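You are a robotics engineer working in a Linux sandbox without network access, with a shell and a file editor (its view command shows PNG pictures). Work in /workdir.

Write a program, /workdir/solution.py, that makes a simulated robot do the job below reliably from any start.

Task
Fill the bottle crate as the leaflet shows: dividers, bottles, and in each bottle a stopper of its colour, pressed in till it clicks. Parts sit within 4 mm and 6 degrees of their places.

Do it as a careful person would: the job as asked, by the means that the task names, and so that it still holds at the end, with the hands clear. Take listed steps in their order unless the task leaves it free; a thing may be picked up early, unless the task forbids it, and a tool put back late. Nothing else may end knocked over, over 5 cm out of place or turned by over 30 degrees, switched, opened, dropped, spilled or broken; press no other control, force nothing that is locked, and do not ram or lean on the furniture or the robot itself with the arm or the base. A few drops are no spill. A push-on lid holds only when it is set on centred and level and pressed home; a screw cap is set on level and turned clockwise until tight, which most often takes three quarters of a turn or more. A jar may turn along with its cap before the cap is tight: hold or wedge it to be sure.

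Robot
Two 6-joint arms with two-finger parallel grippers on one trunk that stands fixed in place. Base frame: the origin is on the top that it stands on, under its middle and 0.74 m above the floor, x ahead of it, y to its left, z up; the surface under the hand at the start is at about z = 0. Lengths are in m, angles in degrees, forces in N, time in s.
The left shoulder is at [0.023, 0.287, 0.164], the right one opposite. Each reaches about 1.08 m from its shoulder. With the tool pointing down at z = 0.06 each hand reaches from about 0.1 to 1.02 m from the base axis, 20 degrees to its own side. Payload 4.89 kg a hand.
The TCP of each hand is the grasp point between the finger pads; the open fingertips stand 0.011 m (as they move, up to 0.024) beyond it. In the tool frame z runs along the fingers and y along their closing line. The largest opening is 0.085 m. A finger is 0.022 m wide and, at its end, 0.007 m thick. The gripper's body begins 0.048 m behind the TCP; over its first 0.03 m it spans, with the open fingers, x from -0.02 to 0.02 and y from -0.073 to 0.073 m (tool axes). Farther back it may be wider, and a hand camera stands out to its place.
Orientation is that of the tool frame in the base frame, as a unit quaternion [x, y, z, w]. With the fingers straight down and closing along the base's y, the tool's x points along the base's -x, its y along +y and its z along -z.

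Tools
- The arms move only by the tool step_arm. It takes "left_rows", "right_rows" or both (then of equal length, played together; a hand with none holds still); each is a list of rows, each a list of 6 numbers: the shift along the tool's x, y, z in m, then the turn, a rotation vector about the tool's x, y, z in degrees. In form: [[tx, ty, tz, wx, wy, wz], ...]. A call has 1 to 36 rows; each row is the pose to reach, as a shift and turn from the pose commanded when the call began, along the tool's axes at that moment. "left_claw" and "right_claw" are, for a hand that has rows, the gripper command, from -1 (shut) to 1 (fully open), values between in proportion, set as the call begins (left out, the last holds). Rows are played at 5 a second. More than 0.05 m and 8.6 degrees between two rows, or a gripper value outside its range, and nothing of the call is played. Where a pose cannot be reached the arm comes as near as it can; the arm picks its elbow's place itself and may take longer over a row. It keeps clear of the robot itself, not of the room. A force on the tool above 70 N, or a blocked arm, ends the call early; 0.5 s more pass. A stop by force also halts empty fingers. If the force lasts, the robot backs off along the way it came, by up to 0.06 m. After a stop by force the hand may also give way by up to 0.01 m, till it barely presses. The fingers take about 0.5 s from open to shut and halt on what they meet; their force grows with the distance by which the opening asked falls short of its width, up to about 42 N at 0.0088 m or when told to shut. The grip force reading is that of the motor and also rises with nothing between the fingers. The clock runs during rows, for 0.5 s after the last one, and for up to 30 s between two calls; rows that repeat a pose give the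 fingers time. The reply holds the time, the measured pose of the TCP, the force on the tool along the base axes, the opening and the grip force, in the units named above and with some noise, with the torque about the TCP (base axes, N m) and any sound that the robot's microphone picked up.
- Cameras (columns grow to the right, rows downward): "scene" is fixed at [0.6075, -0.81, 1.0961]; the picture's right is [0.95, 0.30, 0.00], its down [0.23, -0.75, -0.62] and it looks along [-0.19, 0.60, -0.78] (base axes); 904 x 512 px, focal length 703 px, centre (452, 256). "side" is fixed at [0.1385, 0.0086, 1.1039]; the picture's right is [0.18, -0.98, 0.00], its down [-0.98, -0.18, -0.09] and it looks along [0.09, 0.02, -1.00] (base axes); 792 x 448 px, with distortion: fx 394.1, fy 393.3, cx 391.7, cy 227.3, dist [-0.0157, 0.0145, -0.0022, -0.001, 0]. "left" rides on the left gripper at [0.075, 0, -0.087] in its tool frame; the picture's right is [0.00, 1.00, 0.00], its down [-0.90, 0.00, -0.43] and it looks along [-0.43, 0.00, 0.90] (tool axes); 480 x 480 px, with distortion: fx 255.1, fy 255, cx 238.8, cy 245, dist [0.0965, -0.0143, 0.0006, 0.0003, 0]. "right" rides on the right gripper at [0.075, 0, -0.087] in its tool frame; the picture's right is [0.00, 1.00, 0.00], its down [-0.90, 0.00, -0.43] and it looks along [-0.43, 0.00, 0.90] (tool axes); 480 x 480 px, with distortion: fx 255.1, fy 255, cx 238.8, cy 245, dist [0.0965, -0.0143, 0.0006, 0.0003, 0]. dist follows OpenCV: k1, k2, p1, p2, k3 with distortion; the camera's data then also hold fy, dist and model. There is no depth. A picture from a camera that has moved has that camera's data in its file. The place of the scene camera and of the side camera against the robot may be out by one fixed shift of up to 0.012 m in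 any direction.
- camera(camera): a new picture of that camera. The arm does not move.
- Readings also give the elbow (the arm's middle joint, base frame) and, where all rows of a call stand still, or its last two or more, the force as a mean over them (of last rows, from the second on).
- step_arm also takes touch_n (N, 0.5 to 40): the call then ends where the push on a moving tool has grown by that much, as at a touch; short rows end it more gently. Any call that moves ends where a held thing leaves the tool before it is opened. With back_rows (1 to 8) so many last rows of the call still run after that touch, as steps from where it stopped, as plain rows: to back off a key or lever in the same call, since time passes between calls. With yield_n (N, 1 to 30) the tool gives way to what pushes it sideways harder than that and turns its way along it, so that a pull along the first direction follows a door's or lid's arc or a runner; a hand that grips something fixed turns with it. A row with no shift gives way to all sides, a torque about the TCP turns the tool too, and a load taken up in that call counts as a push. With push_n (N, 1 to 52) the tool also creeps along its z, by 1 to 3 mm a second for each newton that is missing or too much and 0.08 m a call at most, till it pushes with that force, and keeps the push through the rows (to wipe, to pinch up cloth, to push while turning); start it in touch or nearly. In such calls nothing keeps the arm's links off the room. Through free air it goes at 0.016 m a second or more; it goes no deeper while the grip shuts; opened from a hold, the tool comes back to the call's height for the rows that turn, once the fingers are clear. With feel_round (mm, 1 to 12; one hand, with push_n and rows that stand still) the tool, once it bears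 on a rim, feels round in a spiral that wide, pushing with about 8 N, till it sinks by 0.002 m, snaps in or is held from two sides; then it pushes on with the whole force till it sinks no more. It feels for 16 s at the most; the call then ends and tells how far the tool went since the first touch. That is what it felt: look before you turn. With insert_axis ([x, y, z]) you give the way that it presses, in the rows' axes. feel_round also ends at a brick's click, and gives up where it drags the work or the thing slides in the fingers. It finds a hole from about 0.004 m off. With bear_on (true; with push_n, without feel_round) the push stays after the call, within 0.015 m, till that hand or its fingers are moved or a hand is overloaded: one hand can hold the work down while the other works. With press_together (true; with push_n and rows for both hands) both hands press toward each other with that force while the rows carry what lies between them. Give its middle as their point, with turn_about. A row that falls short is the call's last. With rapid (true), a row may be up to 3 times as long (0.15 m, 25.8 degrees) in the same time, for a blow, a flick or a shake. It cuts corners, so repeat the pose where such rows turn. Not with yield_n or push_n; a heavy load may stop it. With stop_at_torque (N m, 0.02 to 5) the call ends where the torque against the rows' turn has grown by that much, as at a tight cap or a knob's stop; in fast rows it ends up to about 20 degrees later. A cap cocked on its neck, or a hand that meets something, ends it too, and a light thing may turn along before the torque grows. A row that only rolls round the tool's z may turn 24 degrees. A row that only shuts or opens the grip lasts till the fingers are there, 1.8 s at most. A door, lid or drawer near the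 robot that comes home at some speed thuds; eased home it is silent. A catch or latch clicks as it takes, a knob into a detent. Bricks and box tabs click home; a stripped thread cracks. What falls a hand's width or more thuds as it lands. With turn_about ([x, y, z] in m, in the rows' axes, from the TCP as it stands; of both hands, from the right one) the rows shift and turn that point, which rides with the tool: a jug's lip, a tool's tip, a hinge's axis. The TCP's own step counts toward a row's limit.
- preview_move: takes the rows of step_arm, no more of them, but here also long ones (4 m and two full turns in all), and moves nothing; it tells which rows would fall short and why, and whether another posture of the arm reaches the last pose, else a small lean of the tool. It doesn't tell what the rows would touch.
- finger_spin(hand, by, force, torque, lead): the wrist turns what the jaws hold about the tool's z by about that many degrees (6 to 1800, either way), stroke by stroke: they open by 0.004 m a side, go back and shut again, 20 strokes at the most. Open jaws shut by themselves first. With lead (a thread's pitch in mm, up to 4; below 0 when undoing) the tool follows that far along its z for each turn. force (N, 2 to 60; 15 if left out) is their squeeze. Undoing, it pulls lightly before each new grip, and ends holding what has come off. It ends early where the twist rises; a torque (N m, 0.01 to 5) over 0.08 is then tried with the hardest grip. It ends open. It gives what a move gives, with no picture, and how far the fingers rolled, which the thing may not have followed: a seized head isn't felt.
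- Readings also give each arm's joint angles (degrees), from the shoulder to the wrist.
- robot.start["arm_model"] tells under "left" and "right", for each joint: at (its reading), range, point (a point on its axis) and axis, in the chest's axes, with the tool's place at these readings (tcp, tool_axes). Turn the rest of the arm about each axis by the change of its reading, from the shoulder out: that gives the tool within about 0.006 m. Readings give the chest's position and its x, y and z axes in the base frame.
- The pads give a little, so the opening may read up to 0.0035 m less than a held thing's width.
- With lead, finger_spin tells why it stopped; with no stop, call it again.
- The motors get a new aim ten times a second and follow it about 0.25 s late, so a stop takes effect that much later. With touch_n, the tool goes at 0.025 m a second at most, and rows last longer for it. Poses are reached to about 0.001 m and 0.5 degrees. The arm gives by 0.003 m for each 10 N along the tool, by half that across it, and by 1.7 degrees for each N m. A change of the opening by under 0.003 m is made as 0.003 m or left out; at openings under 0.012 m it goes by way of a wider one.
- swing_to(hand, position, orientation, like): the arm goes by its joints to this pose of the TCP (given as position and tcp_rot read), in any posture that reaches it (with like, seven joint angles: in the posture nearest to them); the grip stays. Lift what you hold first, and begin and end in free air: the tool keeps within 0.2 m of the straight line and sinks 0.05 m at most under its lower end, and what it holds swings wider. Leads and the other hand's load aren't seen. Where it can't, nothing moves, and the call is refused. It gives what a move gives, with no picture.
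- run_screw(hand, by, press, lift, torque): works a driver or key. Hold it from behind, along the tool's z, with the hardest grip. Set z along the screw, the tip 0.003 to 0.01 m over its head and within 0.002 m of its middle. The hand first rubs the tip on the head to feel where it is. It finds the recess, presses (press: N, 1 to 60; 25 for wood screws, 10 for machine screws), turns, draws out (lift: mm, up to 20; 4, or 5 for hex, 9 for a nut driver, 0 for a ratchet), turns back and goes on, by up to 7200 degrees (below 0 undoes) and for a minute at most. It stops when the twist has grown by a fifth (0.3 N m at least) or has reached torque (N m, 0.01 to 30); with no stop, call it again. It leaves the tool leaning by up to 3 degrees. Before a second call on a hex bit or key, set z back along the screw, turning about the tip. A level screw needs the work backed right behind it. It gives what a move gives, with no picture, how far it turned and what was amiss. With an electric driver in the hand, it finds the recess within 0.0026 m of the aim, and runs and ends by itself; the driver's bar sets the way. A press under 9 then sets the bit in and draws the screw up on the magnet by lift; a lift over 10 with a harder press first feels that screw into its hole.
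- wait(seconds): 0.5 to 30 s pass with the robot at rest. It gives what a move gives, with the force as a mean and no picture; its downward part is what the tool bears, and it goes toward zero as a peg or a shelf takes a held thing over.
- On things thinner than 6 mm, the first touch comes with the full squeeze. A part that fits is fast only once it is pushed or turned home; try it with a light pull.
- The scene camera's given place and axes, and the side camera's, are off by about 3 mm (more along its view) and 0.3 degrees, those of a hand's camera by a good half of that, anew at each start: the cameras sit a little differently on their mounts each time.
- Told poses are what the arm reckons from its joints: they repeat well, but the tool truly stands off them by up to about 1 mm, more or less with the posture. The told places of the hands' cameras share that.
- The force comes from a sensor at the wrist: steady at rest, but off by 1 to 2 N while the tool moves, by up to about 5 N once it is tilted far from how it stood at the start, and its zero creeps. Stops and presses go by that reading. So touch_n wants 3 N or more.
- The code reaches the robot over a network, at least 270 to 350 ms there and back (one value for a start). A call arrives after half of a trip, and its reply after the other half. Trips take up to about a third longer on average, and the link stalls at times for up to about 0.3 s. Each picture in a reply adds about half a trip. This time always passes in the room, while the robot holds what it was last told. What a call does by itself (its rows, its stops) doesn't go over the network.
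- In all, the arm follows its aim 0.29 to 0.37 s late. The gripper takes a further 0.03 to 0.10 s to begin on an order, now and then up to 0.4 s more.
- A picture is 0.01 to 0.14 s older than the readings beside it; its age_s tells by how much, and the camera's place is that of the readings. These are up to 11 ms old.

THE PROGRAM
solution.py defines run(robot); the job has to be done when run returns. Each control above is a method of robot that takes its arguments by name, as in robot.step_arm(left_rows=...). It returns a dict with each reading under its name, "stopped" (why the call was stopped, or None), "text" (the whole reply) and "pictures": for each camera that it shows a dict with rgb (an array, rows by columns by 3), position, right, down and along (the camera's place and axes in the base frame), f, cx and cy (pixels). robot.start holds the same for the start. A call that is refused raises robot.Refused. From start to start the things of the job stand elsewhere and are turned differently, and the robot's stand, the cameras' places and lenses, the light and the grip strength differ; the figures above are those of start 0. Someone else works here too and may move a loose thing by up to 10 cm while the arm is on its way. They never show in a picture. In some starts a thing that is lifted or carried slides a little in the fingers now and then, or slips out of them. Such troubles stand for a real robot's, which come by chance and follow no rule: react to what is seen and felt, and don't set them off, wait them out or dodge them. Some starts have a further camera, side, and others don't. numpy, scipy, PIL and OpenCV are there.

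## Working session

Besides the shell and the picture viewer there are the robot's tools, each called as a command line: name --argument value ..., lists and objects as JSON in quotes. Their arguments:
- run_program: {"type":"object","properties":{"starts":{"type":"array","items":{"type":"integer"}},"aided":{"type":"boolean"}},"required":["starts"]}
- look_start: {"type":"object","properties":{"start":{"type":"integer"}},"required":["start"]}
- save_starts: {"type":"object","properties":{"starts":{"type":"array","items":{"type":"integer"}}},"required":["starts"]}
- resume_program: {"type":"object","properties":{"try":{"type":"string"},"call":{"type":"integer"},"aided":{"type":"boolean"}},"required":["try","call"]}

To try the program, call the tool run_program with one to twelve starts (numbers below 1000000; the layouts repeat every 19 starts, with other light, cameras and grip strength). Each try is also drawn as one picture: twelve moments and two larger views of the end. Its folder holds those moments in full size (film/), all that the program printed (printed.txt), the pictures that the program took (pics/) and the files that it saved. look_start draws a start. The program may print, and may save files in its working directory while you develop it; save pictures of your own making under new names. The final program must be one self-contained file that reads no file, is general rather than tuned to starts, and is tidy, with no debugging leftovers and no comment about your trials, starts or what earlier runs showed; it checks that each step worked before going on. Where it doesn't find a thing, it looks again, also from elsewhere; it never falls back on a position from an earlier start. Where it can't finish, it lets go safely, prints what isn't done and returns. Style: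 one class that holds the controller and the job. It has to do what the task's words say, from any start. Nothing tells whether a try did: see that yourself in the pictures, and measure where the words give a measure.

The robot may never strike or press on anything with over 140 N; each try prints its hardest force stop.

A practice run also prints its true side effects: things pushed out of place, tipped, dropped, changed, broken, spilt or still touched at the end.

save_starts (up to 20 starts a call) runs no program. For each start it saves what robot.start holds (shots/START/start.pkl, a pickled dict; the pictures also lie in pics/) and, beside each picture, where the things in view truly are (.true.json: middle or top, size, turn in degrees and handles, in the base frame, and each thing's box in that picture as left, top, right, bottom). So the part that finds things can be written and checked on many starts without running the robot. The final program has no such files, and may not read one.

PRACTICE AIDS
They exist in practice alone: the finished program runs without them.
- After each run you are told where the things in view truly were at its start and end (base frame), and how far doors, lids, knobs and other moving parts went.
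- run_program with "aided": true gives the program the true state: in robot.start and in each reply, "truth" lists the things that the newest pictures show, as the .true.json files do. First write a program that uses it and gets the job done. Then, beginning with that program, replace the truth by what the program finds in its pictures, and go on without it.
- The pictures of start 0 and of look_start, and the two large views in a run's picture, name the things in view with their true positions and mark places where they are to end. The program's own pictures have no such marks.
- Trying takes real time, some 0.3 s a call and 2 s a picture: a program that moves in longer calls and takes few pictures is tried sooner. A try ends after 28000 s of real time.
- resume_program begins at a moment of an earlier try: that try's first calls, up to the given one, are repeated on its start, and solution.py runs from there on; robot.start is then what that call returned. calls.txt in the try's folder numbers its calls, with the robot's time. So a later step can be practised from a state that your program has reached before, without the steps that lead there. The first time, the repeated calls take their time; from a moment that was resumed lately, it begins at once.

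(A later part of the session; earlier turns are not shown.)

```bash
cd /workdir && ls && wc -l src/* && cat mk && cat src/00_head.py
```

```text
__pycache__
anaprobe.py
base.py
cam.py
core.py
data.py
fake.py
lay.py
log.txt
mk
mont.py
pics
runs
shots
solution.py
src
start0
t_cls.py
t_col.py
t_find.py
t_fit.py
t_mask.py
t_pad.py
t_pad2.py
t_path.py
t_plot.py
t_prof.py
t_rect.py
t_side.py
t_tip.py
v
  132 src/00_head.py
  427 src/10_arm.py
   87 src/20_view.py
   34 src/25_colour.py
  220 src/30_find.py
  131 src/35_fit.py
   92 src/40_survey.py
  268 src/50_job.py
   57 src/dev_collect.py
   45 src/dev_common.py
   23 src/dev_probe.py
   83 src/dev_truth.py
   38 src/dev_truth_only.py
 1637 total
#!/bin/bash
# usage: ./mk [devtail]
cd /workdir
cat src/[0-8]*.py > core.py
if [ -n "$1" ]; then cat core.py src/dev_$1.py > solution.py; else cat core.py src/90_run.py > solution.py; fi
python3 -m py_compile solution.py
"""Fills the liqueur crate as its leaflet shows: dividers, bottles, stoppers."""
import functools
import itertools
import re
from types import SimpleNamespace

import cv2
import numpy as np
from scipy import ndimage
from scipy.optimize import least_squares
from scipy.spatial.transform import Rotation


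class CrateFiller:
    """Controller and job. Lengths are in m, angles in degrees, poses are 4 x 4 matrices.

    A step that does not work out raises RuntimeError; the job then looks again and retries.
    """

    HANDS = ("left", "right")

    # The arm's links.
    SHOULDER_HEIGHT, UPPER_ARM, FOREARM = 0.164, 0.425, 0.392
    WRIST_SIDE, WRIST_LINK, WRIST_TO_TCP = 0.134, 0.1, 0.242
    FULL_OPENING = 0.085

    # The light side face of a finger's pad in the tool frame, with the fingers fully open.
    PAD_Y, PAD_Z = (0.044, 0.0491), (-0.0268, 0.0069)

    # The parts. Round ones are given as (radius, height) from the foot up.
    CRATE = np.array([0.204, 0.142, 0.07])
    CRATE_FLOOR, CRATE_WALL, CELL_PITCH = 0.008, 0.012, 0.062
    DIVIDER = np.array([0.127, 0.006, 0.064])
    RACK = np.array([0.1, 0.096, 0.026])
    RACK_FLOOR = 0.012
    BLOCK = np.array([0.17, 0.118, 0.02])
    LEAFLET = np.array([0.42, 0.186, 0.265])
    BOTTLE_BODY = ((0.0235, 0), (0.025, 0.003), (0.025, 0.088), (0.0243, 0.096), (0.0225, 0.103),
                   (0.0195, 0.109), (0.0153, 0.1135))
    BOTTLE_NECK = ((0.013, 0.117), (0.0143, 0.142), (0.0143, 0.15))
    BOTTLE_MOUTH = ((0.0088, 0.15),)
    STOPPER_HEAD = ((0.015, 0.014), (0.015, 0.0285), (0.0135, 0.03))
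    STOPPER_SHANK = ((0.008, 0), (0.009, 0.002), (0.009, 0.014))
    STOPPER_LYING_TILT, STOPPER_SEAT = 62, 0.136

    # The table's brown as log(g^2 / (r b)) and log(r / b) / 2, before a camera's own cast is known.
    TABLE_TONE = (-0.14, 0.23)

    EDGE_NOISE = 1.0

    # The leaflet's columns from left to right, which is also the order of its steps.
    COLUMNS = ("cream", "red", "green")

    def __init__(self, robot):
        self.robot = robot
        self.state = robot.start
        model = robot.start["arm_model"]
        self.foot = {h: np.array(model[h]["point"][0]) * [1, 1, 0] for h in self.HANDS}
        self.mirror = {"left": np.array([1.0, -1, 1]), "right": np.ones(3)}
        self.joint_range = {h: np.delete(model[h]["range"], 2, axis=0).T for h in self.HANDS}
        self.aim = {h: self.measured(h) for h in self.HANDS}
        self.told_mount = {h: np.linalg.solve(self.aim[h], self.lens_pose(robot.start["pictures"][h]))
                           for h in self.HANDS}
        self.mount = dict(self.told_mount)
        self.mount_trust = dict.fromkeys(self.HANDS, 0.7)
        self.held = dict.fromkeys(self.HANDS)
        self.random = np.random.default_rng(0)
        self.things = []
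        self.views = []
        self.table_tones = {h: [] for h in self.HANDS}
        self.serial = itertools.count()
        self.clicks = 0
        self.last_pose = None
        self.failed_poses = []
        self.cells = np.stack(np.meshgrid(np.arange(0, 0.85, 0.02), np.arange(-0.8, 0.9, 0.02), [0.02],
                                          indexing="ij"), axis=-1)[:, :, 0]
        self.unseen = np.ones(self.cells.shape[:2])
        self.walls = np.max([self.arm_extent(h) for h in self.HANDS], axis=0) + 0.03

    # ------------------------------------------------------------------ poses

    @staticmethod
    def pose(position=(0, 0, 0), yaw=0.0, pitch=0.0):
        """A frame turned about z by yaw, then about its own y by pitch."""
        frame = np.eye(4)
        frame[:3, :3] = Rotation.from_euler("ZY", [yaw, pitch], degrees=True).as_matrix()
        frame[:3, 3] = position
        return frame

    @classmethod
    def tool_pose(cls, position, yaw=0.0, lean=0.0):
        """The tool pointing down; with lean above 0 its fingers swing to the camera's side."""
        return cls.pose(position, yaw, 180 + lean)

    @classmethod
    def raised(cls, frame, height):
        return cls.pose((0, 0, height)) @ frame

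    @classmethod
    def backed_off(cls, frame, distance):
        return frame @ cls.pose((0, 0, -distance))

    @staticmethod
    def apply(frame, points):
        return np.asarray(points, float) @ frame[:3, :3].T + frame[:3, 3]

    @staticmethod
    def offset(start, end):
        """Shift and rotation vector that lead from one pose to another, in the first one's axes."""
        step = np.linalg.solve(start, end)
        return np.r_[step[:3, 3], Rotation.from_matrix(step[:3, :3]).as_rotvec(degrees=True)]

    @staticmethod
    def displaced(frame, offset):
        step = np.eye(4)
        step[:3, :3] = Rotation.from_rotvec(offset[3:], degrees=True).as_matrix()
        step[:3, 3] = offset[:3]
        return frame @ step

    @classmethod
    def between(cls, start, end, shares):
        offset = cls.offset(start, end)
        return np.array([cls.displaced(start, offset * share) for share in shares])

    @staticmethod
    def yaw_of(frame):
        return np.degrees(np.arctan2(-frame[0, 1], frame[1, 1]))

    @staticmethod
    def tilt_of(frame):
        return np.degrees(np.arccos(np.clip(frame[..., 2, 2], -1, 1)))
```

```bash
cd /workdir && cat src/10_arm.py
```

```text
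    # ------------------------------------------------------------------ kinematics

    def joints_for(self, hand, poses):
        """Joint angles (elbow up) for a stack of tool poses; NaN where out of reach."""
        poses = np.reshape(poses, (-1, 4, 4))
        mirror = self.mirror[hand]
        tool_x, tool_z = poses[:, :3, 0] * mirror, poses[:, :3, 2] * mirror
        wrist = (poses[:, :3, 3] - self.foot[hand]) * mirror - self.WRIST_TO_TCP * tool_z
        with np.errstate(invalid="ignore"):
            pan = (np.arctan2(wrist[:, 1], wrist[:, 0])
                   - np.arcsin(self.WRIST_SIDE / np.hypot(wrist[:, 0], wrist[:, 1])))
            out = np.c_[np.cos(pan), np.sin(pan), 0 * pan]
            side = np.c_[-np.sin(pan), np.cos(pan), 0 * pan]
            link = np.cross(tool_z, side)
            link /= np.linalg.norm(link, axis=1, keepdims=True)
            end = wrist - self.WRIST_LINK * link
            far, high = np.sum(end * out, 1), end[:, 2] - self.SHOULDER_HEIGHT
            upper, fore = self.UPPER_ARM, self.FOREARM
            elbow = np.arccos((far ** 2 + high ** 2 - upper ** 2 - fore ** 2) / (2 * upper * fore))
            lift = np.arctan2(far, high) - np.arctan2(fore * np.sin(elbow),
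                                                      upper + fore * np.cos(elbow))
            bend = lift + elbow - np.arctan2(-link[:, 2], np.sum(link * out, 1))
            swing = np.arccos(np.sum(tool_z * side, 1))
            roll = np.arctan2(np.sum(tool_x * np.cross(link, tool_z), 1), -np.sum(tool_x * link, 1))
            joints = np.degrees(np.c_[pan, lift, elbow, bend, swing, roll])
            low, high = self.joint_range[hand]
            usable = np.all((joints > low + 3) & (joints < high - 3), axis=1)
            usable &= (np.abs(joints[:, 2] - 80) < 68) & (np.abs(joints[:, 4] - 90) < 68)
        joints[~usable] = np.nan
        return joints

    def skeleton(self, hand, joints):
        """Tool poses, and the links as (start, end, radius), for a stack of joint angles."""
        pan, lift, elbow, bend, swing, roll = np.radians(np.reshape(joints, (-1, 6))).T[..., None]
        mirror, up = self.mirror[hand], np.array([0, 0, 1.0])
        out = np.c_[np.cos(pan), np.sin(pan), 0 * pan] * mirror
        side = np.c_[-np.sin(pan), np.cos(pan), 0 * pan] * mirror
        foot = self.foot[hand] + 0 * out
        shoulder = foot + self.SHOULDER_HEIGHT * up
        knee = shoulder + self.UPPER_ARM * (np.sin(lift) * out + np.cos(lift) * up)
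        end = knee + self.FOREARM * (np.sin(lift + elbow) * out + np.cos(lift + elbow) * up)
        pitch = lift + elbow - bend
        link = np.cos(pitch) * out - np.sin(pitch) * up
        below = -np.sin(pitch) * out - np.cos(pitch) * up
        tool_z = np.sin(swing) * below + np.cos(swing) * side
        across = np.sin(swing) * side - np.cos(swing) * below
        tool_x = np.sin(roll) * across - np.cos(roll) * link
        corner = end + self.WRIST_SIDE * side
        wrist = corner + self.WRIST_LINK * link
        poses = np.tile(np.eye(4), (len(out), 1, 1))
        poses[:, :3] = np.stack([tool_x, np.cross(tool_z, tool_x), tool_z,
                                 wrist + self.WRIST_TO_TCP * tool_z], axis=2)
        links = [(foot + 0.03 * up, shoulder, 0.068),
                 (shoulder, shoulder + 0.158 * side, 0.062),
                 (shoulder + 0.138 * side, knee + 0.138 * side, 0.055),
                 (knee + 0.02 * side, knee + 0.15 * side, 0.064),
                 (knee + 0.007 * side, end + 0.007 * side, 0.046),
                 (end - 0.015 * side, corner, 0.047),
                 (corner - 0.02 * link, wrist, 0.047),
                 (wrist - 0.02 * tool_z, wrist + 0.1 * tool_z, 0.045)]
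        return poses, links

    def measured(self, hand):
        frame = self.pose(self.state[hand + "_position"])
        frame[:3, :3] = Rotation.from_quat(self.state[hand + "_tcp_rot"]).as_matrix()
        return frame

    def joints(self, hand):
        return np.delete(self.state[hand + "_joint angles"], 2).astype(float)

    def opening(self, hand):
        return self.state[hand + "_gripper_width"]

    @staticmethod
    def fingertip(opening):
        """How far the fingertips stand beyond the TCP at this opening."""
        return 0.024 - 0.057 * (1 - np.sqrt(1 - ((opening / 2 - 0.005) / 0.057) ** 2))

    # ------------------------------------------------------------------ clearance

    @classmethod
    def gripper_spheres(cls, opening):
        """The gripper with its camera as rows of x, y, z and radius, in the tool frame."""
        tip, half = cls.fingertip(opening), opening / 2
        spheres = [(0, 0, z, 0.04) for z in (-0.105, -0.135)]
        spheres += [(0, y, -0.071, 0.024) for y in (-0.02, 0, 0.02)]
        spheres += [(0.08, y, -0.094, 0.021) for y in (-0.012, 0.012)]
        spheres += [(-0.044, y, z, 0.02) for y in (-0.015, 0.015) for z in (-0.087, -0.108)]
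        for s in (-1, 1):
            spheres += [(x, s * (half + r), tip - z, r) for x in (-0.0075, 0, 0.0075)
                        for z, r in ((0.0035, 0.004), (0.011, 0.0048), (0.02, 0.006), (0.03, 0.007))]
            spheres += [(x, s * (half + y), tip - 0.046, 0.012)
                        for x in (-0.008, 0.008) for y in (0.008, 0.021)]
            spheres += [(0, s * (half / 2 + 0.035), tip / 2 - 0.058, 0.02),
                        (0, s * 0.053, -0.085, 0.02)]
        return np.array(spheres)

    def part_spheres(self, thing):
        """A part as spheres in its own frame."""
        if thing.kind == "bottle":
            return np.array([(0, 0, z, 0.025) for z in (0.025, 0.05, 0.07, 0.09)]
                            + [(x, y, 0.008, 0.008) for x in (-0.012, 0.012) for y in (-0.012, 0.012)]
                            + [(0, 0, 0.137, 0.016)])
        if thing.kind == "stopper":
            return np.array([(0, 0, 0.009, 0.009), (0, 0, 0.02, 0.015)])
        return np.array([(x, 0, z, 0.004) for x in np.linspace(-0.06, 0.06, 7)
                         for z in (0.004, 0.032, 0.06)])

    def solids_of(self, thing):
        """A thing as rounded boxes: (frame, half sizes, radius)."""
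        def box(size):
            return [(thing.pose @ self.pose((0, 0, size[2] / 2)), size / 2, 0)]

        def rod(low, high, radius):
            return thing.pose @ self.pose((0, 0, (low + high) / 2)), (0, 0, (high - low) / 2), radius

        if thing.kind == "bottle":
            return [rod(0.015, 0.09, 0.026), rod(0.11, 0.144, 0.016)]
        if thing.kind == "stopper":
            return [rod(0.009, 0.015, 0.009),
                    (thing.pose @ self.pose((0, 0, 0.022)), (0.005, 0.005, 0), 0.0105)]
        if thing.kind == "leaflet":
            length, depth, height = self.LEAFLET
            slope = self.pose((0, 0, height / 2), 90, -np.degrees(np.arctan2(height, depth)))
            return [(thing.pose @ slope, (np.hypot(depth, height) / 2, length / 2, 0), 0.004),
                    (thing.pose @ self.pose((0, depth / 4, 0.06)), (length / 2, depth / 4, 0.06), 0)]
        return box({"crate": self.CRATE, "divider": self.DIVIDER,
                    "rack": self.RACK, "block": self.BLOCK}[thing.kind])

    def fixed_solids(self):
        """The mast between the two arms: its foot, its plate, its leaning rod and its head."""
        return [(self.pose((0, 0, 0.02)), (0.02, 0.02, 0.03), 0.035),
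                (self.pose((-0.02, 0, 0.1)), (0.092, 0.03, 0.017), 0.003),
                (self.pose((-0.107, 0, 0.55), 0, -13.4), (0, 0, 0.47), 0.028),
                (self.pose((-0.13, 0, 0.9)), (0, 0, 0.2), 0.12)]

    def arm_spheres(self, hand, joints, opening, load=None):
        """Spheres that cover the links and those that cover gripper and load, and the links."""
        poses, links = self.skeleton(hand, joints)
        body = []
        for start, end, radius in links[1:]:
            count = int(np.linalg.norm(end[0] - start[0]) / 0.045) + 2
            centres = np.linspace(start, end, count, axis=1)
            body.append(np.dstack([centres, np.full(centres.shape[:2], radius + 0.002)]))
        local = self.gripper_spheres(opening)
        if load is not None:
            carried = self.part_spheres(load.thing)
            local = np.r_[local, np.c_[self.apply(load.grip, carried[:, :3]), carried[:, 3]]]
        centres = local[:, :3] @ poses[:, :3, :3].transpose(0, 2, 1) + poses[:, None, :3, 3]
        tool = np.dstack([centres, np.broadcast_to(local[:, 3], centres.shape[:2])])
        return np.concatenate(body, axis=1), tool, links

    def arm_extent(self, hand):
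        body, tool, _ = self.arm_spheres(hand, self.joints(hand), self.opening(hand))
        spheres = np.r_[body[0], tool[0]]
        return np.max(spheres[:, :2] + spheres[:, 3:], axis=0)

    @staticmethod
    def gap_to_link(spheres, start, end, radius):
        along = (end - start)[:, None]
        rel = spheres[..., :3] - start[:, None]
        share = np.clip(np.sum(rel * along, -1) / np.sum(along ** 2, -1), 0, 1)
        gaps = np.linalg.norm(rel - share[..., None] * along, axis=-1) - spheres[..., 3]
        return gaps.min(axis=1) - radius

    def room_at(self, points, ignore=()):
        """The distance from each point to the nearest thing."""
        solids = self.fixed_solids()
        for thing in self.things:
            if thing not in ignore:
                solids += self.solids_of(thing)
        room = np.full(points.shape[:-1], np.inf)
        for frame, half, radius in solids:
            outside = np.maximum(np.abs((points - frame[:3, 3]) @ frame[:3, :3]) - half, 0)
            room = np.minimum(room, np.sqrt(np.einsum("...k,...k->...", outside, outside)) - radius)
        return room

    def clearance(self, hand, joints, opening=None, load=None, ignore=(), other=True):
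        """The smallest gap to anything, for a stack of joint angles; -1 where out of reach.

        other: True for the other arm as it stands, its joint angles, or None for its foot alone.
        """
        joints = np.reshape(joints, (-1, 6))
        result = np.full(len(joints), -1.0)
        usable = ~np.isnan(joints[:, 0])
        if not usable.any():
            return result
        opening = self.opening(hand) if opening is None else opening
        body, tool, links = self.arm_spheres(hand, joints[usable], opening, load)
        spheres = np.concatenate([body, tool], axis=1)
        centres, radii = spheres[..., :3], spheres[..., 3]
        gaps = [np.min(self.walls - centres[..., :2] - radii[..., None], axis=(1, 2)),
                np.min(centres[..., 2] - radii, axis=1) + 0.008]
        gaps.append(np.min(self.room_at(centres, (*ignore, load and load.thing)) - radii, axis=1))
        front = np.concatenate([body[:, -8:], tool], axis=1)
        gaps += [self.gap_to_link(front, *link) - 0.02 for link in links[:3]]
        gaps += [self.gap_to_link(tool, *link) - 0.004 for link in links[4:6]]
        second = self.other(hand)
        frames, far_links = self.skeleton(second, self.joints(second) if other is True or other is None
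                                          else other)
        tcp, axis = frames[:, :3, 3], frames[:, :3, 2]
        far_links.append((tcp - 0.03 * axis, tcp - 0.09 * axis, 0.1))
        gaps += [self.gap_to_link(spheres, *link) - 0.012
                 for link in far_links[:1 if other is None else None]]
        result[usable] = np.min(gaps, axis=0)
        return result

    def other(self, hand):
        return self.HANDS[1 - self.HANDS.index(hand)]

    # ------------------------------------------------------------------ paths

    @staticmethod
    def joint_line(start, end, step=2.0):
        span = np.max(np.abs(end - start) * [1, 1, 1, 0.5, 0.5, 0.25])
        return np.linspace(start, end, int(span / step) + 2)

    def find_path(self, hand, start, goal, **scene):
        """Corners of a free path in joint space, or None. A bottle stays upright on it."""
        load = scene.get("load")
        ends = self.clearance(hand, [start, goal], **scene)
        if ends[1] < 0:
            return None
        needs = np.minimum(ends - 0.002, 0.02)

        def free(a, b):
            line = self.joint_line(a, b)
            poses = self.skeleton(hand, line)[0]
            if load is not None and load.thing.kind == "bottle":
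                tilts = self.tilt_of(poses @ load.grip)
                if tilts.max() > max(10, tilts[0] + 1, tilts[-1] + 1):
                    return False
            away = np.linalg.norm(poses[:, None, :3, 3] - tips, axis=2)
            wanted = np.minimum(0.02, np.min(needs + 0.1 * np.maximum(away - 0.03, 0), axis=1))
            return np.all(self.clearance(hand, line, **scene) >= wanted)

        first, last = self.skeleton(hand, [start, goal])[0]
        tips = np.array([first[:3, 3], last[:3, 3]])
        if free(start, goal):
            return [start, goal]
        for height in np.arange(max(tips[:, 2]), 0.5, 0.035):
            a, b = self.joints_for(hand, [self.raised(p, height - p[2, 3]) for p in (first, last)])
            if not np.isnan(a + b).any() and free(a, b) and free(start, a) and free(b, goal):
                return [start, a, b, goal]
        trees = [[[start]], [[goal]]]
        for _ in range(250):
            via = self.random_posture(hand, start, goal)
            if self.clearance(hand, via, **scene)[0] < 0.02:
                continue
            joined = []
            for tree in trees:
                nearest = sorted(tree, key=lambda path: np.abs(path[-1] - via)[:3].sum())[:2]
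                branch = next((path for path in [tree[0]] + nearest[:len(tree) - 1]
                               if free(path[-1], via)), None)
                if branch is not None:
                    tree.append(branch + [via])
                    joined.append(branch)
            if len(joined) == 2:
                return joined[0] + [via] + joined[1][::-1]
        return None

    def random_posture(self, hand, start, goal):
        """A posture near the two given ones, with the wrist set between theirs."""
        share = self.random.uniform()
        near = start if share < 0.25 else goal if share > 0.75 else (start + goal) / 2
        via = near + self.random.normal(size=6) * [20, 15, 20, 0, 0, 40] * self.random.uniform(0.2, 1.3)
        low, high = self.joint_range[hand]
        via = np.clip(via, low + 12, high - 12)
        via[3] += via[1] + via[2] - near[1] - near[2]
        return via

    # ------------------------------------------------------------------ moving

    def play(self, hand, poses, opening=None, **options):
        """Moves the tool through the poses, one a row. Returns why it stopped, or None."""
        stopped = None
        while len(poses) and not stopped:
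            rows = np.array([self.offset(self.aim[hand], pose) for pose in poses[:36]])
            count = np.argmax(np.r_[np.linalg.norm(rows[:, 3:], axis=1) > 170, True])
            part, poses = poses[:count], poses[count:]
            call = {hand + "_rows": rows[:count].tolist()}
            if opening is not None:
                call[hand + "_claw"] = float(np.clip(2 * opening / self.FULL_OPENING - 1, -1, 1))
            self.state = self.robot.step_arm(**call, **options)
            stopped = self.state["stopped"]
            self.clicks += bool(re.search(r"heard:.*(snap|click)", self.state["text"]))
            strayed = np.linalg.norm(self.offset(part[-1], self.measured(hand))[:3]) > 0.0025
            self.aim[hand] = self.measured(hand) if stopped or strayed else part[-1]
        if self.held[hand] and opening is None:
            self.check_hold(hand)
        return stopped

    def check_hold(self, hand):
        load = self.held[hand]
        if self.opening(hand) < load.width * 0.6:
            self.held[hand] = None
            load.thing.pose = self.aim[hand] @ load.grip
            self.forget(load.thing)
            raise RuntimeError(f"the {load.thing.kind} slipped out of the fingers")

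    def move(self, hand, goal, stride=0.025, **options):
        """A straight move that starts and ends gently."""
        offset = self.offset(self.aim[hand], goal)
        count = int(1.5 * max(np.linalg.norm(offset[:3]) / stride, np.linalg.norm(offset[3:]) / 8)) + 1
        t = np.arange(1, count + 1) / count
        return self.play(hand, self.between(self.aim[hand], goal, t * t * (3 - 2 * t)), **options)

    def feel(self, hand, goal, stride, touch):
        """A straight move that ends at a touch. Returns the way that is left."""
        count = int(np.linalg.norm(self.offset(self.aim[hand], goal)[:3]) / stride) + 1
        shares = np.arange(1, count + 1) / count
        self.play(hand, self.between(self.aim[hand], goal, shares), touch_n=touch)
        return np.linalg.norm(self.offset(self.aim[hand], goal)[:3])

    def set_fingers(self, hand, opening):
        self.play(hand, [self.aim[hand]] * 3, opening)

    def accepts(self, hand, path):
        """Whether the robot's own check lets the arm go along a path."""
        line = np.concatenate([self.joint_line(a, b) for a, b in zip(path, path[1:])])
        picks = np.unique(np.linspace(0, len(line) - 1, 36).astype(int))
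        rows = np.array([self.offset(self.aim[hand], p) for p in self.skeleton(hand, line[picks])[0]])
        for before, turn in zip(rows[:, 3:], rows[1:, 3:]):
            if np.linalg.norm(turn - before) > 180:
                turn -= 360 * self.unit(turn)
        try:
            return "fall short" not in self.robot.preview_move(**{hand + "_rows": rows.tolist()})["text"]
        except self.robot.Refused:
            return False

    def follow(self, hand, path, opening=None):
        """Plays a path that is given by its corners in joint space."""
        stride = 0.03 if self.held[hand] else 0.045
        poses = []
        for start, end in zip(path, path[1:]):
            fine = self.skeleton(hand, np.linspace(start, end, 121))[0]
            shift = np.linalg.norm(np.diff(fine[:, :3, 3], axis=0), axis=1)
            turn = Rotation.from_matrix(fine[:-1, :3, :3].transpose(0, 2, 1) @ fine[1:, :3, :3])
            rows = np.r_[0, np.cumsum(np.maximum(shift / stride, np.degrees(turn.magnitude()) / 7.5))]
            if rows[-1] > 0.01:
                pace = np.r_[0.35, 0.7, np.ones(max(int(np.ceil(rows[-1] - 2.1)), 0)), 0.7, 0.35]
                shares = np.interp(np.cumsum(pace) / pace.sum(), rows / rows[-1], np.linspace(0, 1, 121))
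                poses += list(self.skeleton(hand, start + shares[:, None] * (end - start))[0])
        if not poses:
            poses = [self.aim[hand]] * (opening is not None)
        if not poses:
            return
        stopped = self.play(hand, poses, opening)
        if stopped or np.linalg.norm(self.measured(hand)[:3, 3] - poses[-1][:3, 3]) > 0.006:
            raise RuntimeError(f"the {hand} arm did not get where it was sent: {stopped}")

    def posture(self, hand):
        """The joint angles of the pose last commanded."""
        joints = self.joints_for(hand, self.aim[hand])[0]
        return self.joints(hand) if np.isnan(joints[0]) else joints

    def rest_postures(self, hand):
        """Postures with the hand high up, those nearest to the present one first."""
        now = self.posture(hand)
        postures = np.array([(pan, lift, elbow, lift + elbow, 90, np.clip(now[5], -150, 150))
                             for pan in range(-150, 121, 15)
                             for lift, elbow in ((0, 85), (-20, 100), (-12, 70), (15, 45), (-38, 105))])
        postures = postures[self.clearance(hand, postures, other=None) > 0.015]
        return postures[np.argsort(np.abs(postures - now)[:, :3] @ [1, 0.5, 0.25])]

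    def room_for(self, hand, joints, **scene):
        """A path that takes the other arm clear of these postures, or None."""
        second = self.other(hand)
        alone = np.minimum(self.clearance(hand, joints, other=None, **scene), 0.025)

        def gaps(posture):
            return self.clearance(hand, joints, other=posture, **scene)

        now = self.posture(second)
        lack = np.max(alone - gaps(now))
        if lack > 0:
            postures = self.rest_postures(second)
            postures = postures[self.clearance(second, postures) > 0.015]
            lacks = np.array([np.max(alone - gaps(posture)) for posture in postures])
            for index in np.argsort(np.ceil(np.maximum(lacks, 0) / 0.005), kind="stable")[:4]:
                if lacks[index] < lack and gaps(postures[index]).min() > 0:
                    path = self.find_path(second, now, postures[index])
                    if path and self.accepts(second, path):
                        return path
        return [now] if gaps(now).min() > 0 else None

    def rate(self, hand, tracks, **scene):
        """The cost of each track, a row of tool poses: lower with more room, infinite if blocked."""
        count, length = tracks.shape[:2]
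        joints = self.joints_for(hand, tracks)
        gaps = self.clearance(hand, joints, other=None, **scene).reshape(count, length).min(axis=1)
        costs = (np.abs(joints[::length] - self.posture(hand)) @ [2, 1, 1, 1, 1, 1.5]) / 1000
        costs += 1.5 * np.clip(1 - gaps / 0.025, 0, 1) ** 2 + (180 - self.tilt_of(tracks[:, -1])) / 60
        for failed_hand, failed in self.failed_poses:
            alike = np.linalg.norm((tracks[:, 0] - failed)[:, :3] * [1, 1, 1, 10], axis=(1, 2)) < 0.5
            costs += alike * (failed_hand == hand)
        return np.where(gaps > 0.003, costs, np.inf)

    def go_to_best(self, options, opening=None, ignore=()):
        """Takes a hand to the start of the cheapest option's track that has a free path.

        The other arm makes room if it has to. Returns that option, or None.
        """
        options = sorted((o for o in options if np.isfinite(o.cost)), key=lambda o: o.cost)
        failures = dict.fromkeys(self.HANDS, 0)
        for option in options:
            hand = option.hand
            if failures[hand] >= 8:
                continue
            failures[hand] += 1
            start, track = self.posture(hand), self.joints_for(hand, option.track)
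            scene = dict(opening=opening, load=self.held[hand])
            alone = self.find_path(hand, start, track[0], other=None, **scene)
            if alone is None:
                continue
            way = [self.joint_line(a, b, 8) for a, b in zip(alone, alone[1:])]
            for needed in (np.concatenate([*way, track]), track):
                room = self.room_for(hand, needed, ignore=ignore, **scene)
                path = room and self.find_path(hand, start, track[0], other=room[-1], **scene)
                if path:
                    self.follow(self.other(hand), room)
                    if not self.accepts(hand, [*path, track[-1]]):
                        break
                    self.last_pose = hand, option.track[0]
                    self.follow(hand, path, opening)
                    return option
        return None
```

```bash
cd /workdir && cat src/20_view.py src/25_colour.py src/30_find.py
```

```text
    # ------------------------------------------------------------------ cameras

    @classmethod
    def lens_pose(cls, picture):
        frame = cls.pose(picture["position"])
        axes = np.array([picture["right"], picture["down"], picture["along"]]).T
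        frame[:3, :3] = Rotation.from_matrix(axes).as_matrix()
        return frame

    def view_from(self, hand, joints, tool):
        """What a hand's camera covers from a posture; free marks the pixels clear of the robot."""
        optics = self.robot.start["pictures"][hand]
        view = SimpleNamespace(hand=hand, tool=tool, lens=tool @ self.mount[hand], optics=optics)
        second = self.other(hand)
        links = self.arm_spheres(hand, joints, 0)[0][0, :-4]
        far = self.arm_spheres(second, self.joints(second), self.opening(second))
        mast = [(*self.apply(frame, np.multiply(half, (x, 0, z))), radius + half[1])
                for frame, half, radius in self.fixed_solids()[:3]
                for x in np.linspace(-1, 1, int(half[0] / 0.02) + 1)
                for z in np.linspace(-1, 1, int(half[2] / 0.015) + 1)]
        spheres = np.r_[links, far[0][0], far[1][0, :4], mast, [(*f, 0.085) for f in self.foot.values()]]
        turns = np.linspace(0, 2 * np.pi, 10, endpoint=False)[:, None, None]
        sight = spheres[:, :3] - view.lens[:3, 3]
        first = self.unit(np.cross(sight, view.lens[:3, 0]))
        rims = spheres[:, :3] + 1.15 * spheres[:, 3:] * (
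            np.cos(turns) * first + np.sin(turns) * self.unit(np.cross(sight, first)))
        ahead = sight @ view.lens[:3, 2] > 0.3 * np.linalg.norm(sight, axis=1)
        shapes = list(rims.transpose(1, 0, 2)[ahead])
        shapes += [self.apply(tool, shape) for shape in self.gripper_shapes(self.opening(hand))]
        view.free = ~self.paint(view, shapes)
        return view

    @classmethod
    def gripper_shapes(cls, opening):
        """The gripper as its own camera sees it: convex pieces in the tool frame."""
        tip, half = cls.fingertip(opening), opening / 2
        shapes = [list(itertools.product((-0.02, 0.03), (-0.045, 0.045), (-0.075, -0.066))),
                  list(itertools.product((-0.015, 0.015), (-0.03, 0.03), (-0.066, -0.052)))]
        for s in (-1, 1):
            pieces = ((0.012, [(half - 0.0008, tip - 0.001), (half + 0.009, tip - 0.001),
                               (half + 0.016, tip - 0.04), (half - 0.0008, tip - 0.04)]),
                      (0.021, [(half - 0.001, tip - 0.042), (half + 0.011, tip - 0.038),
                               (half + 0.016, tip - 0.046), (0.024, -0.062), (0.005, -0.062)]),
                      (0.015, [(half + 0.008, tip - 0.038), (half + 0.031, tip - 0.039),
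                               (0.08, -0.07), (0.024, -0.07)]))
            shapes += [[(x, s * y, z) for x in (-depth, depth) for y, z in outline]
                       for depth, outline in pieces]
        return shapes

    @staticmethod
    def unit(vectors):
        return vectors / np.maximum(np.linalg.norm(vectors, axis=-1, keepdims=True), 1e-12)

    @staticmethod
    def project(view, points):
        """Column and row of points in a view."""
        optics = view.optics
        local = (np.asarray(points, float) - view.lens[:3, 3]) @ view.lens[:3, :3]
        depth = np.maximum(local[..., 2], 0.002)
        x, y = local[..., 0] / depth, local[..., 1] / depth
        k1, k2, p1, p2, k3 = optics.get("dist", np.zeros(5))
        r2 = np.minimum(x * x + y * y, 2.5)
        gain = 1 + r2 * (k1 + r2 * (k2 + r2 * k3))
        xy = np.clip(x * y, -2.5, 2.5)
        u = x * gain + 2 * p1 * xy + p2 * (r2 + 2 * np.minimum(x * x, 2.5))
        v = y * gain + 2 * p2 * xy + p1 * (r2 + 2 * np.minimum(y * y, 2.5))
        return np.stack([optics["f"] * u + optics["cx"],
                         optics.get("fy", optics["f"]) * v + optics["cy"]], axis=-1)

    @staticmethod
    def fill(canvas, pixels, value):
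        corners = np.int32(np.round(np.clip(pixels, -3000, 3000) * 16))
        cv2.fillConvexPoly(canvas, cv2.convexHull(corners), value, shift=4)

    def paint(self, view, shapes):
        """The pixels that convex shapes, each given by its corners, cover."""
        canvas = np.zeros(view.optics["rgb"].shape[:2], np.uint8)
        for shape in shapes:
            if np.max((shape - view.lens[:3, 3]) @ view.lens[:3, 2]) > 0:
                self.fill(canvas, self.project(view, shape), 1)
        return canvas.astype(bool)

    @staticmethod
    def sample(image, pixels):
        """Values of an image at a grid of pixels; zero outside of it."""
        return cv2.remap(np.float32(image), np.float32(np.clip(pixels, -9, 9999)), None, cv2.INTER_LINEAR)

    # ------------------------------------------------------------------ colours

    def classify(self, view):
        """Gives a view its maps, from 0 to 1, of the materials; the table's top is the reference."""
        def above(values, low, high):
            return np.clip((values - low) / (high - low), 0, 1)

        smooth = cv2.GaussianBlur(np.float32(view.rgb), (0, 0), 0.9) + 5
        red, green, blue = np.log(smooth).transpose(2, 0, 1)
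        hue, depth, light = 2 * green - red - blue, (red - blue) / 2, np.log(smooth.sum(axis=2))
        tones = self.table_tones[view.hand]
        tone = np.median(tones, axis=0) if tones else self.TABLE_TONE
        for width in (0.07, 0.05, 0.05) if tones else (0.13, 0.1, 0.07, 0.05):
            table = view.free & (np.abs(hue - tone[0]) < width) & (np.abs(depth - tone[1]) < 1.5 * width)
            if table.mean() < 0.03:
                light -= np.median(light) - 0.5
                break
            tone = np.median(hue[table]), np.median(depth[table])
        else:
            tones.append(tone)
            light -= np.median(light[table])
        tone = np.median(tones, axis=0) if tones else tone
        hue, depth = hue - tone[0], depth - tone[1]
        brown = above(hue, 0.14, 0.07)
        view.maps = {
            "table": (brown * above(hue, -0.16, -0.1) * above(depth, -0.22, -0.16)
                      * above(depth, 0.14, 0.09) * above(light, 0.95, 0.7)),
            "divider": brown * above(hue, -0.24, -0.14) * above(depth, 0.09, 0.14),
            "wood": (1 - brown) * above(hue, 0.55, 0.42) * above(depth, -0.15, -0.09),
            "paper": above(hue, -0.02, 0.04) * above(hue, 0.3, 0.22) * above(depth, -0.11, -0.18),
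            "cream": (1 - brown) * above(hue, 0.4, 0.3) * above(depth, 0.0, -0.08) * above(light, 0, 0.3),
            "red": above(hue, -0.16, -0.3),
            "green": above(hue, 0.4, 0.55)}

    # ------------------------------------------------------------------ shapes

    @staticmethod
    def lathe(rings, count=40):
        turns = np.linspace(0, 2 * np.pi, count, endpoint=False)
        return np.array([(r * np.cos(t), r * np.sin(t), z) for r, z in rings for t in turns])

    @staticmethod
    def box(size, left=-0.5, right=0.5, low=0):
        return size * np.array(list(itertools.product((left, right), (-0.5, 0.5), (low, 1))))

    @classmethod
    @functools.cache
    def pieces_of(cls, kind, colour):
        """A thing as convex pieces, each (corners, material); the first one is the main one."""
        if kind == "bottle":
            return [(cls.lathe(cls.BOTTLE_BODY, 16), "wood" if colour == "cream" else colour),
                    (cls.lathe(cls.BOTTLE_NECK, 16), "paper")]
        if kind == "stopper":
            return [(cls.lathe(cls.STOPPER_HEAD, 16), colour), (cls.lathe(cls.STOPPER_SHANK, 16), "wood")]
        if kind == "divider":
            return [(cls.box(cls.DIVIDER, *part), "divider")
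                    for part in ((-0.5, 0.5, 0.5), (-0.5, -0.03), (0.03, 0.5))]
        if kind == "leaflet":
            return [(cls.LEAFLET * [(x, y - 0.5, y) for x in np.linspace(-0.5, 0.5, 5)
                                    for y in np.linspace(0, 1, 5)], "paper")]
        return [(cls.box(getattr(cls, kind.upper())), "wood")]

    def shapes_of(self, things):
        return [self.apply(thing.pose, corners) for thing in things
                for corners, _ in self.pieces_of(thing.kind, thing.colour)]

    def middle_of(self, thing):
        return self.shapes_of([thing])[0].mean(axis=0)

    def resting_poses(self, kind):
        """The ways in which a thing rests on a top; the usual one comes first."""
        return {"bottle": [self.pose(), self.pose((0, 0, 0.025), 0, 90)],
                "stopper": [self.pose(), self.pose((0, 0, 0.03), 0, 180), self.pose((0, 0, 0.015), 0, 90),
                            self.pose((0, 0, 0.0065), 0, self.STOPPER_LYING_TILT)],
                "divider": [self.pose((0, 0, self.RACK_FLOOR)),
                            self.pose((0, 0, 0.003), 0, 90) @ self.pose(yaw=90)]}.get(kind, [self.pose()])

    # ------------------------------------------------------------------ finding things by their outlines

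    def clues(self, view, thing):
        """What a view says for each of a thing's materials, pixel by pixel, from -1 to 1.

        Pixels that the robot or another known thing accounts for say nothing.
        """
        others = [t for t in self.things if t is not thing]
        covered = np.uint8(self.paint(view, self.shapes_of(others)))
        open_view = view.free & ~cv2.dilate(covered, np.ones((3, 3))).astype(bool)
        votes = []
        for _, material in self.pieces_of(thing.kind, thing.colour):
            alike = [t for t in others if t.kind == "leaflet" or any(
                {m, material} <= {"wood", "cream", "paper"} or m == material
                for _, m in self.pieces_of(t.kind, t.colour))]
            claimed = cv2.dilate(np.uint8(self.paint(view, self.shapes_of(alike))), np.ones((5, 5)))
            own = view.maps[material] * (view.free & (claimed == 0))
            votes.append(np.float32(own - view.maps["table"] * open_view))
        return SimpleNamespace(view=view, votes=votes, covered=view.free & ~open_view,
                               known=open_view | (votes[0] > 0.5))

    def outlines(self, view, thing, poses):
        """For each pose: a window of the picture, the piece seen at each of its pixels, the whole area."""
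        pieces = [corners @ poses[:, :3, :3].transpose(0, 2, 1) + poses[:, None, :3, 3]
                  for corners, _ in self.pieces_of(thing.kind, thing.colour)]
        orders = np.argsort([-np.linalg.norm(p.mean(axis=1) - view.lens[:3, 3], axis=1) for p in pieces], axis=0)
        pixels = [self.project(view, piece) for piece in pieces]
        size = view.free.shape[::-1]
        lows = np.clip(np.min([p.min(axis=1) for p in pixels], axis=0) - 7, 0, np.subtract(size, 1)).astype(int)
        highs = np.clip(np.max([p.max(axis=1) for p in pixels], axis=0) + 8, 1, size).astype(int)
        for index, (low, high) in enumerate(zip(lows, highs)):
            labels = np.zeros((high - low)[::-1], np.uint8)
            for piece in orders[:, index]:
                self.fill(labels, pixels[piece][index] - low, int(piece) + 1)
            yield (slice(low[1], high[1]), slice(low[0], high[0])), labels

    def support(self, thing, poses, clues):
        """The sum of the votes within a thing's outline, for each pose."""
        totals = np.zeros(len(poses))
        for clue in clues:
            for index, (window, labels) in enumerate(self.outlines(clue.view, thing, poses)):
                totals[index] += sum(np.einsum("ij,ij->", votes[window], labels == piece)
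                                     for piece, votes in enumerate(clue.votes, 1))
        return totals

    def judge(self, thing, clues):
        """How well a thing shows at its pose: share seen, and mean votes inside and just outside."""
        seen, inside, outside = 0, [], []
        for clue in clues:
            window, labels = next(self.outlines(clue.view, thing, thing.pose[None]))
            whole = np.clip(self.project(clue.view, self.shapes_of([thing])[0]), -3000, 3000)
            main = self.paint(clue.view, self.shapes_of([thing])[:1])[window]
            known = clue.known[window]
            seen = max(seen, np.sum(main & known) / (cv2.contourArea(cv2.convexHull(np.float32(whole))) + 9))
            gap = cv2.distanceTransform(np.uint8(labels == 0), cv2.DIST_L2, 3)
            band = (gap > 2.5) & (gap < 7) & clue.view.free[window]
            inside += list(clue.votes[0][window][main & known & (labels != 2) | (labels == 1) & known])
            outside += list((clue.votes[0][window] - 0.5 * (clue.covered[window] & ~known))[band])
        return SimpleNamespace(seen=min(seen, 1), inside=np.mean(inside or 0), outside=np.mean(outside or 0))

    def guesses(self, thing, view, pixel, count):
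        """Random resting poses in which a thing would cover a pixel."""
        optics = view.optics
        matrix = np.array([[optics["f"], 0, optics["cx"]], [0, optics.get("fy", optics["f"]), optics["cy"]], [0, 0, 1]])
        flat = cv2.undistortPoints(np.float64([[pixel]]), matrix, np.array(optics.get("dist", np.zeros(5))))
        ray = view.lens[:3, :3] @ np.r_[flat.ravel(), 1]
        corners = self.pieces_of(thing.kind, thing.colour)[0][0]
        rests = self.resting_poses(thing.kind)
        poses = np.array([rests[index % len(rests)] for index in range(count)])
        yaws = self.random.uniform(*(-115, -65) if thing.kind == "leaflet" else (-180, 180), count)
        poses = self.shifted(poses, np.zeros((count, 3)), yaws, np.zeros(3))
        shares = self.random.dirichlet(np.full(len(corners), 3 / len(corners)), count)
        points = np.einsum("nij,nj->ni", poses[:, :3, :3], shares @ corners) + poses[:, :3, 3]
        reach = (points[:, 2:] - view.lens[2, 3]) / min(ray[2], -0.1)
        poses[:, :3, 3] += (view.lens[:3, 3] + reach * ray - points) * (1, 1, 0)
        return poses

    @staticmethod
    def shifted(poses, shifts, yaws, pivot):
        """Poses turned about the upright through a point of their own frame, and shifted."""
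        turns = Rotation.from_euler("z", yaws[:, None], degrees=True).as_matrix()
        result = np.array(np.broadcast_to(poses, (len(yaws), 4, 4)))
        arm = result[:, :3, :3] @ pivot
        result[:, :3, :3] = turns @ result[:, :3, :3]
        result[:, :3, 3] += shifts + arm - result[:, :3, :3] @ pivot
        return result

    def settle(self, thing, poses, clues, rounds=range(6)):
        """Gives a thing the best pose that random steps lead to from these. Returns its support."""
        corners = self.pieces_of(thing.kind, thing.colour)[0][0]
        size = np.ptp(corners, axis=0).max()
        totals = self.support(thing, poses, clues)
        levels = np.round(self.tilt_of(poses))
        best = (-np.inf, None)
        for level in np.unique(levels):
            pool, scores = poses[levels == level], totals[levels == level]
            for step in rounds:
                keep = np.argsort(-scores)[:3]
                spread = 0.55 ** step
                fresh = self.shifted(np.resize(pool[keep], (30, 4, 4)),
                                     self.random.normal(size=(30, 3)) * (1, 1, 0) * spread * min(0.2 * size, 0.03),
                                     self.random.normal(size=30) * spread * min(1.2 / size, 30), corners.mean(axis=0))
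                pool, scores = np.r_[pool[keep], fresh], np.r_[scores[keep], self.support(thing, fresh, clues)]
            score = scores.max() * (0.94 if level else 1)
            if score > best[0]:
                best = score, pool[np.argmax(scores)]
        thing.pose = best[1]
        return best[0]

    def convincing(self, thing, verdict):
        least = {"leaflet": 0.15, "stopper": 0.8}.get(thing.kind, 0.55)
        return verdict.seen > least and verdict.inside > 0.5 and verdict.outside < -0.35

    def showing(self, thing, views):
        """The views that have a thing's middle within their frame."""
        return [view for view in views
                if np.all(np.abs(self.project(view, self.middle_of(thing)) / view.free.shape[::-1] - 0.5)
                          < (0.8 if thing.kind == "leaflet" else 0.5))]

    def discover(self, view, kinds):
        """Adds the things of these kinds, all of one material, that no known thing accounts for."""
        samples = [SimpleNamespace(kind=kind, colour=colour) for kind, colour in kinds]
        tried = np.zeros(view.free.shape, np.uint8)
        for _ in range(8):
            clues = [self.clues(view, sample) for sample in samples]
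            patches = cv2.morphologyEx(np.uint8(clues[0].votes[0] > 0.5), cv2.MORPH_CLOSE, np.ones((3, 3)))
            beside_ground = cv2.dilate(np.uint8((view.maps["table"] > 0.8) | clues[0].covered), np.ones((25, 25)))
            depth = cv2.distanceTransform(patches, cv2.DIST_L2, 3) * (tried == 0) * beside_ground
            pixel = cv2.minMaxLoc(depth)[3]
            if depth.max() < {"divider": 1.8, "leaflet": 9}.get(kinds[0][0], 4.5):
                return
            cv2.circle(tried, pixel, int(4 * depth.max()) + 12, 1, -1)
            found = []
            for sample, clue in zip(samples, clues):
                poses = self.guesses(sample, view, pixel, 160)
                poses = poses[np.all((poses[:, :2, 3] > (-0.08, -0.9)) & (poses[:, :2, 3] < 0.9), axis=1)]
                if len(poses):
                    score = self.settle(sample, poses, [clue])
                    verdict = self.judge(sample, [clue])
                    if self.convincing(sample, verdict):
                        found.append((score * (1 - verdict.outside), verdict, sample))
            if found:
                _, verdict, sample = max(found, key=lambda entry: entry[0])
                thing = self.add(sample.kind, sample.colour, sample.pose)
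                thing.quality = self.quality(thing, view, verdict)

    def quality(self, thing, view, verdict):
        return verdict.seen * verdict.inside / np.linalg.norm(self.middle_of(thing) - view.lens[:3, 3])

    def recheck(self, view, thing):
        """Forgets a thing that is plainly not at its place; a better view improves its pose."""
        clues = [self.clues(view, thing)]
        verdict = self.judge(thing, clues)
        if verdict.seen < (0.15 if thing.kind == "leaflet" else 0.4):
            return
        if verdict.inside < 0.6 or self.quality(thing, view, verdict) > 1.1 * thing.quality:
            before, old = thing.pose, verdict
            self.settle(thing, before[None], clues, range(1, 6))
            verdict = self.judge(thing, clues)
            if self.convincing(thing, verdict):
                thing.quality = self.quality(thing, view, verdict)
            elif old.inside < 0.1:
                self.forget(thing)
            else:
                thing.pose = before

    def study(self, view):
        self.classify(view)
        held = [load.thing for load in self.held.values() if load]
        for thing in list(self.things):
            if thing not in held and not self.in_crate(thing) and self.showing(thing, [view]):
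                self.recheck(view, thing)
        groups = [[("bottle", "red")], [("bottle", "green")], [("divider", None)],
                  [("crate", None), ("block", None), ("rack", None), ("bottle", "cream")], [("leaflet", None)]]
        for kinds in groups + [[("stopper", colour)] for colour in self.COLUMNS]:
            self.discover(view, kinds)
```

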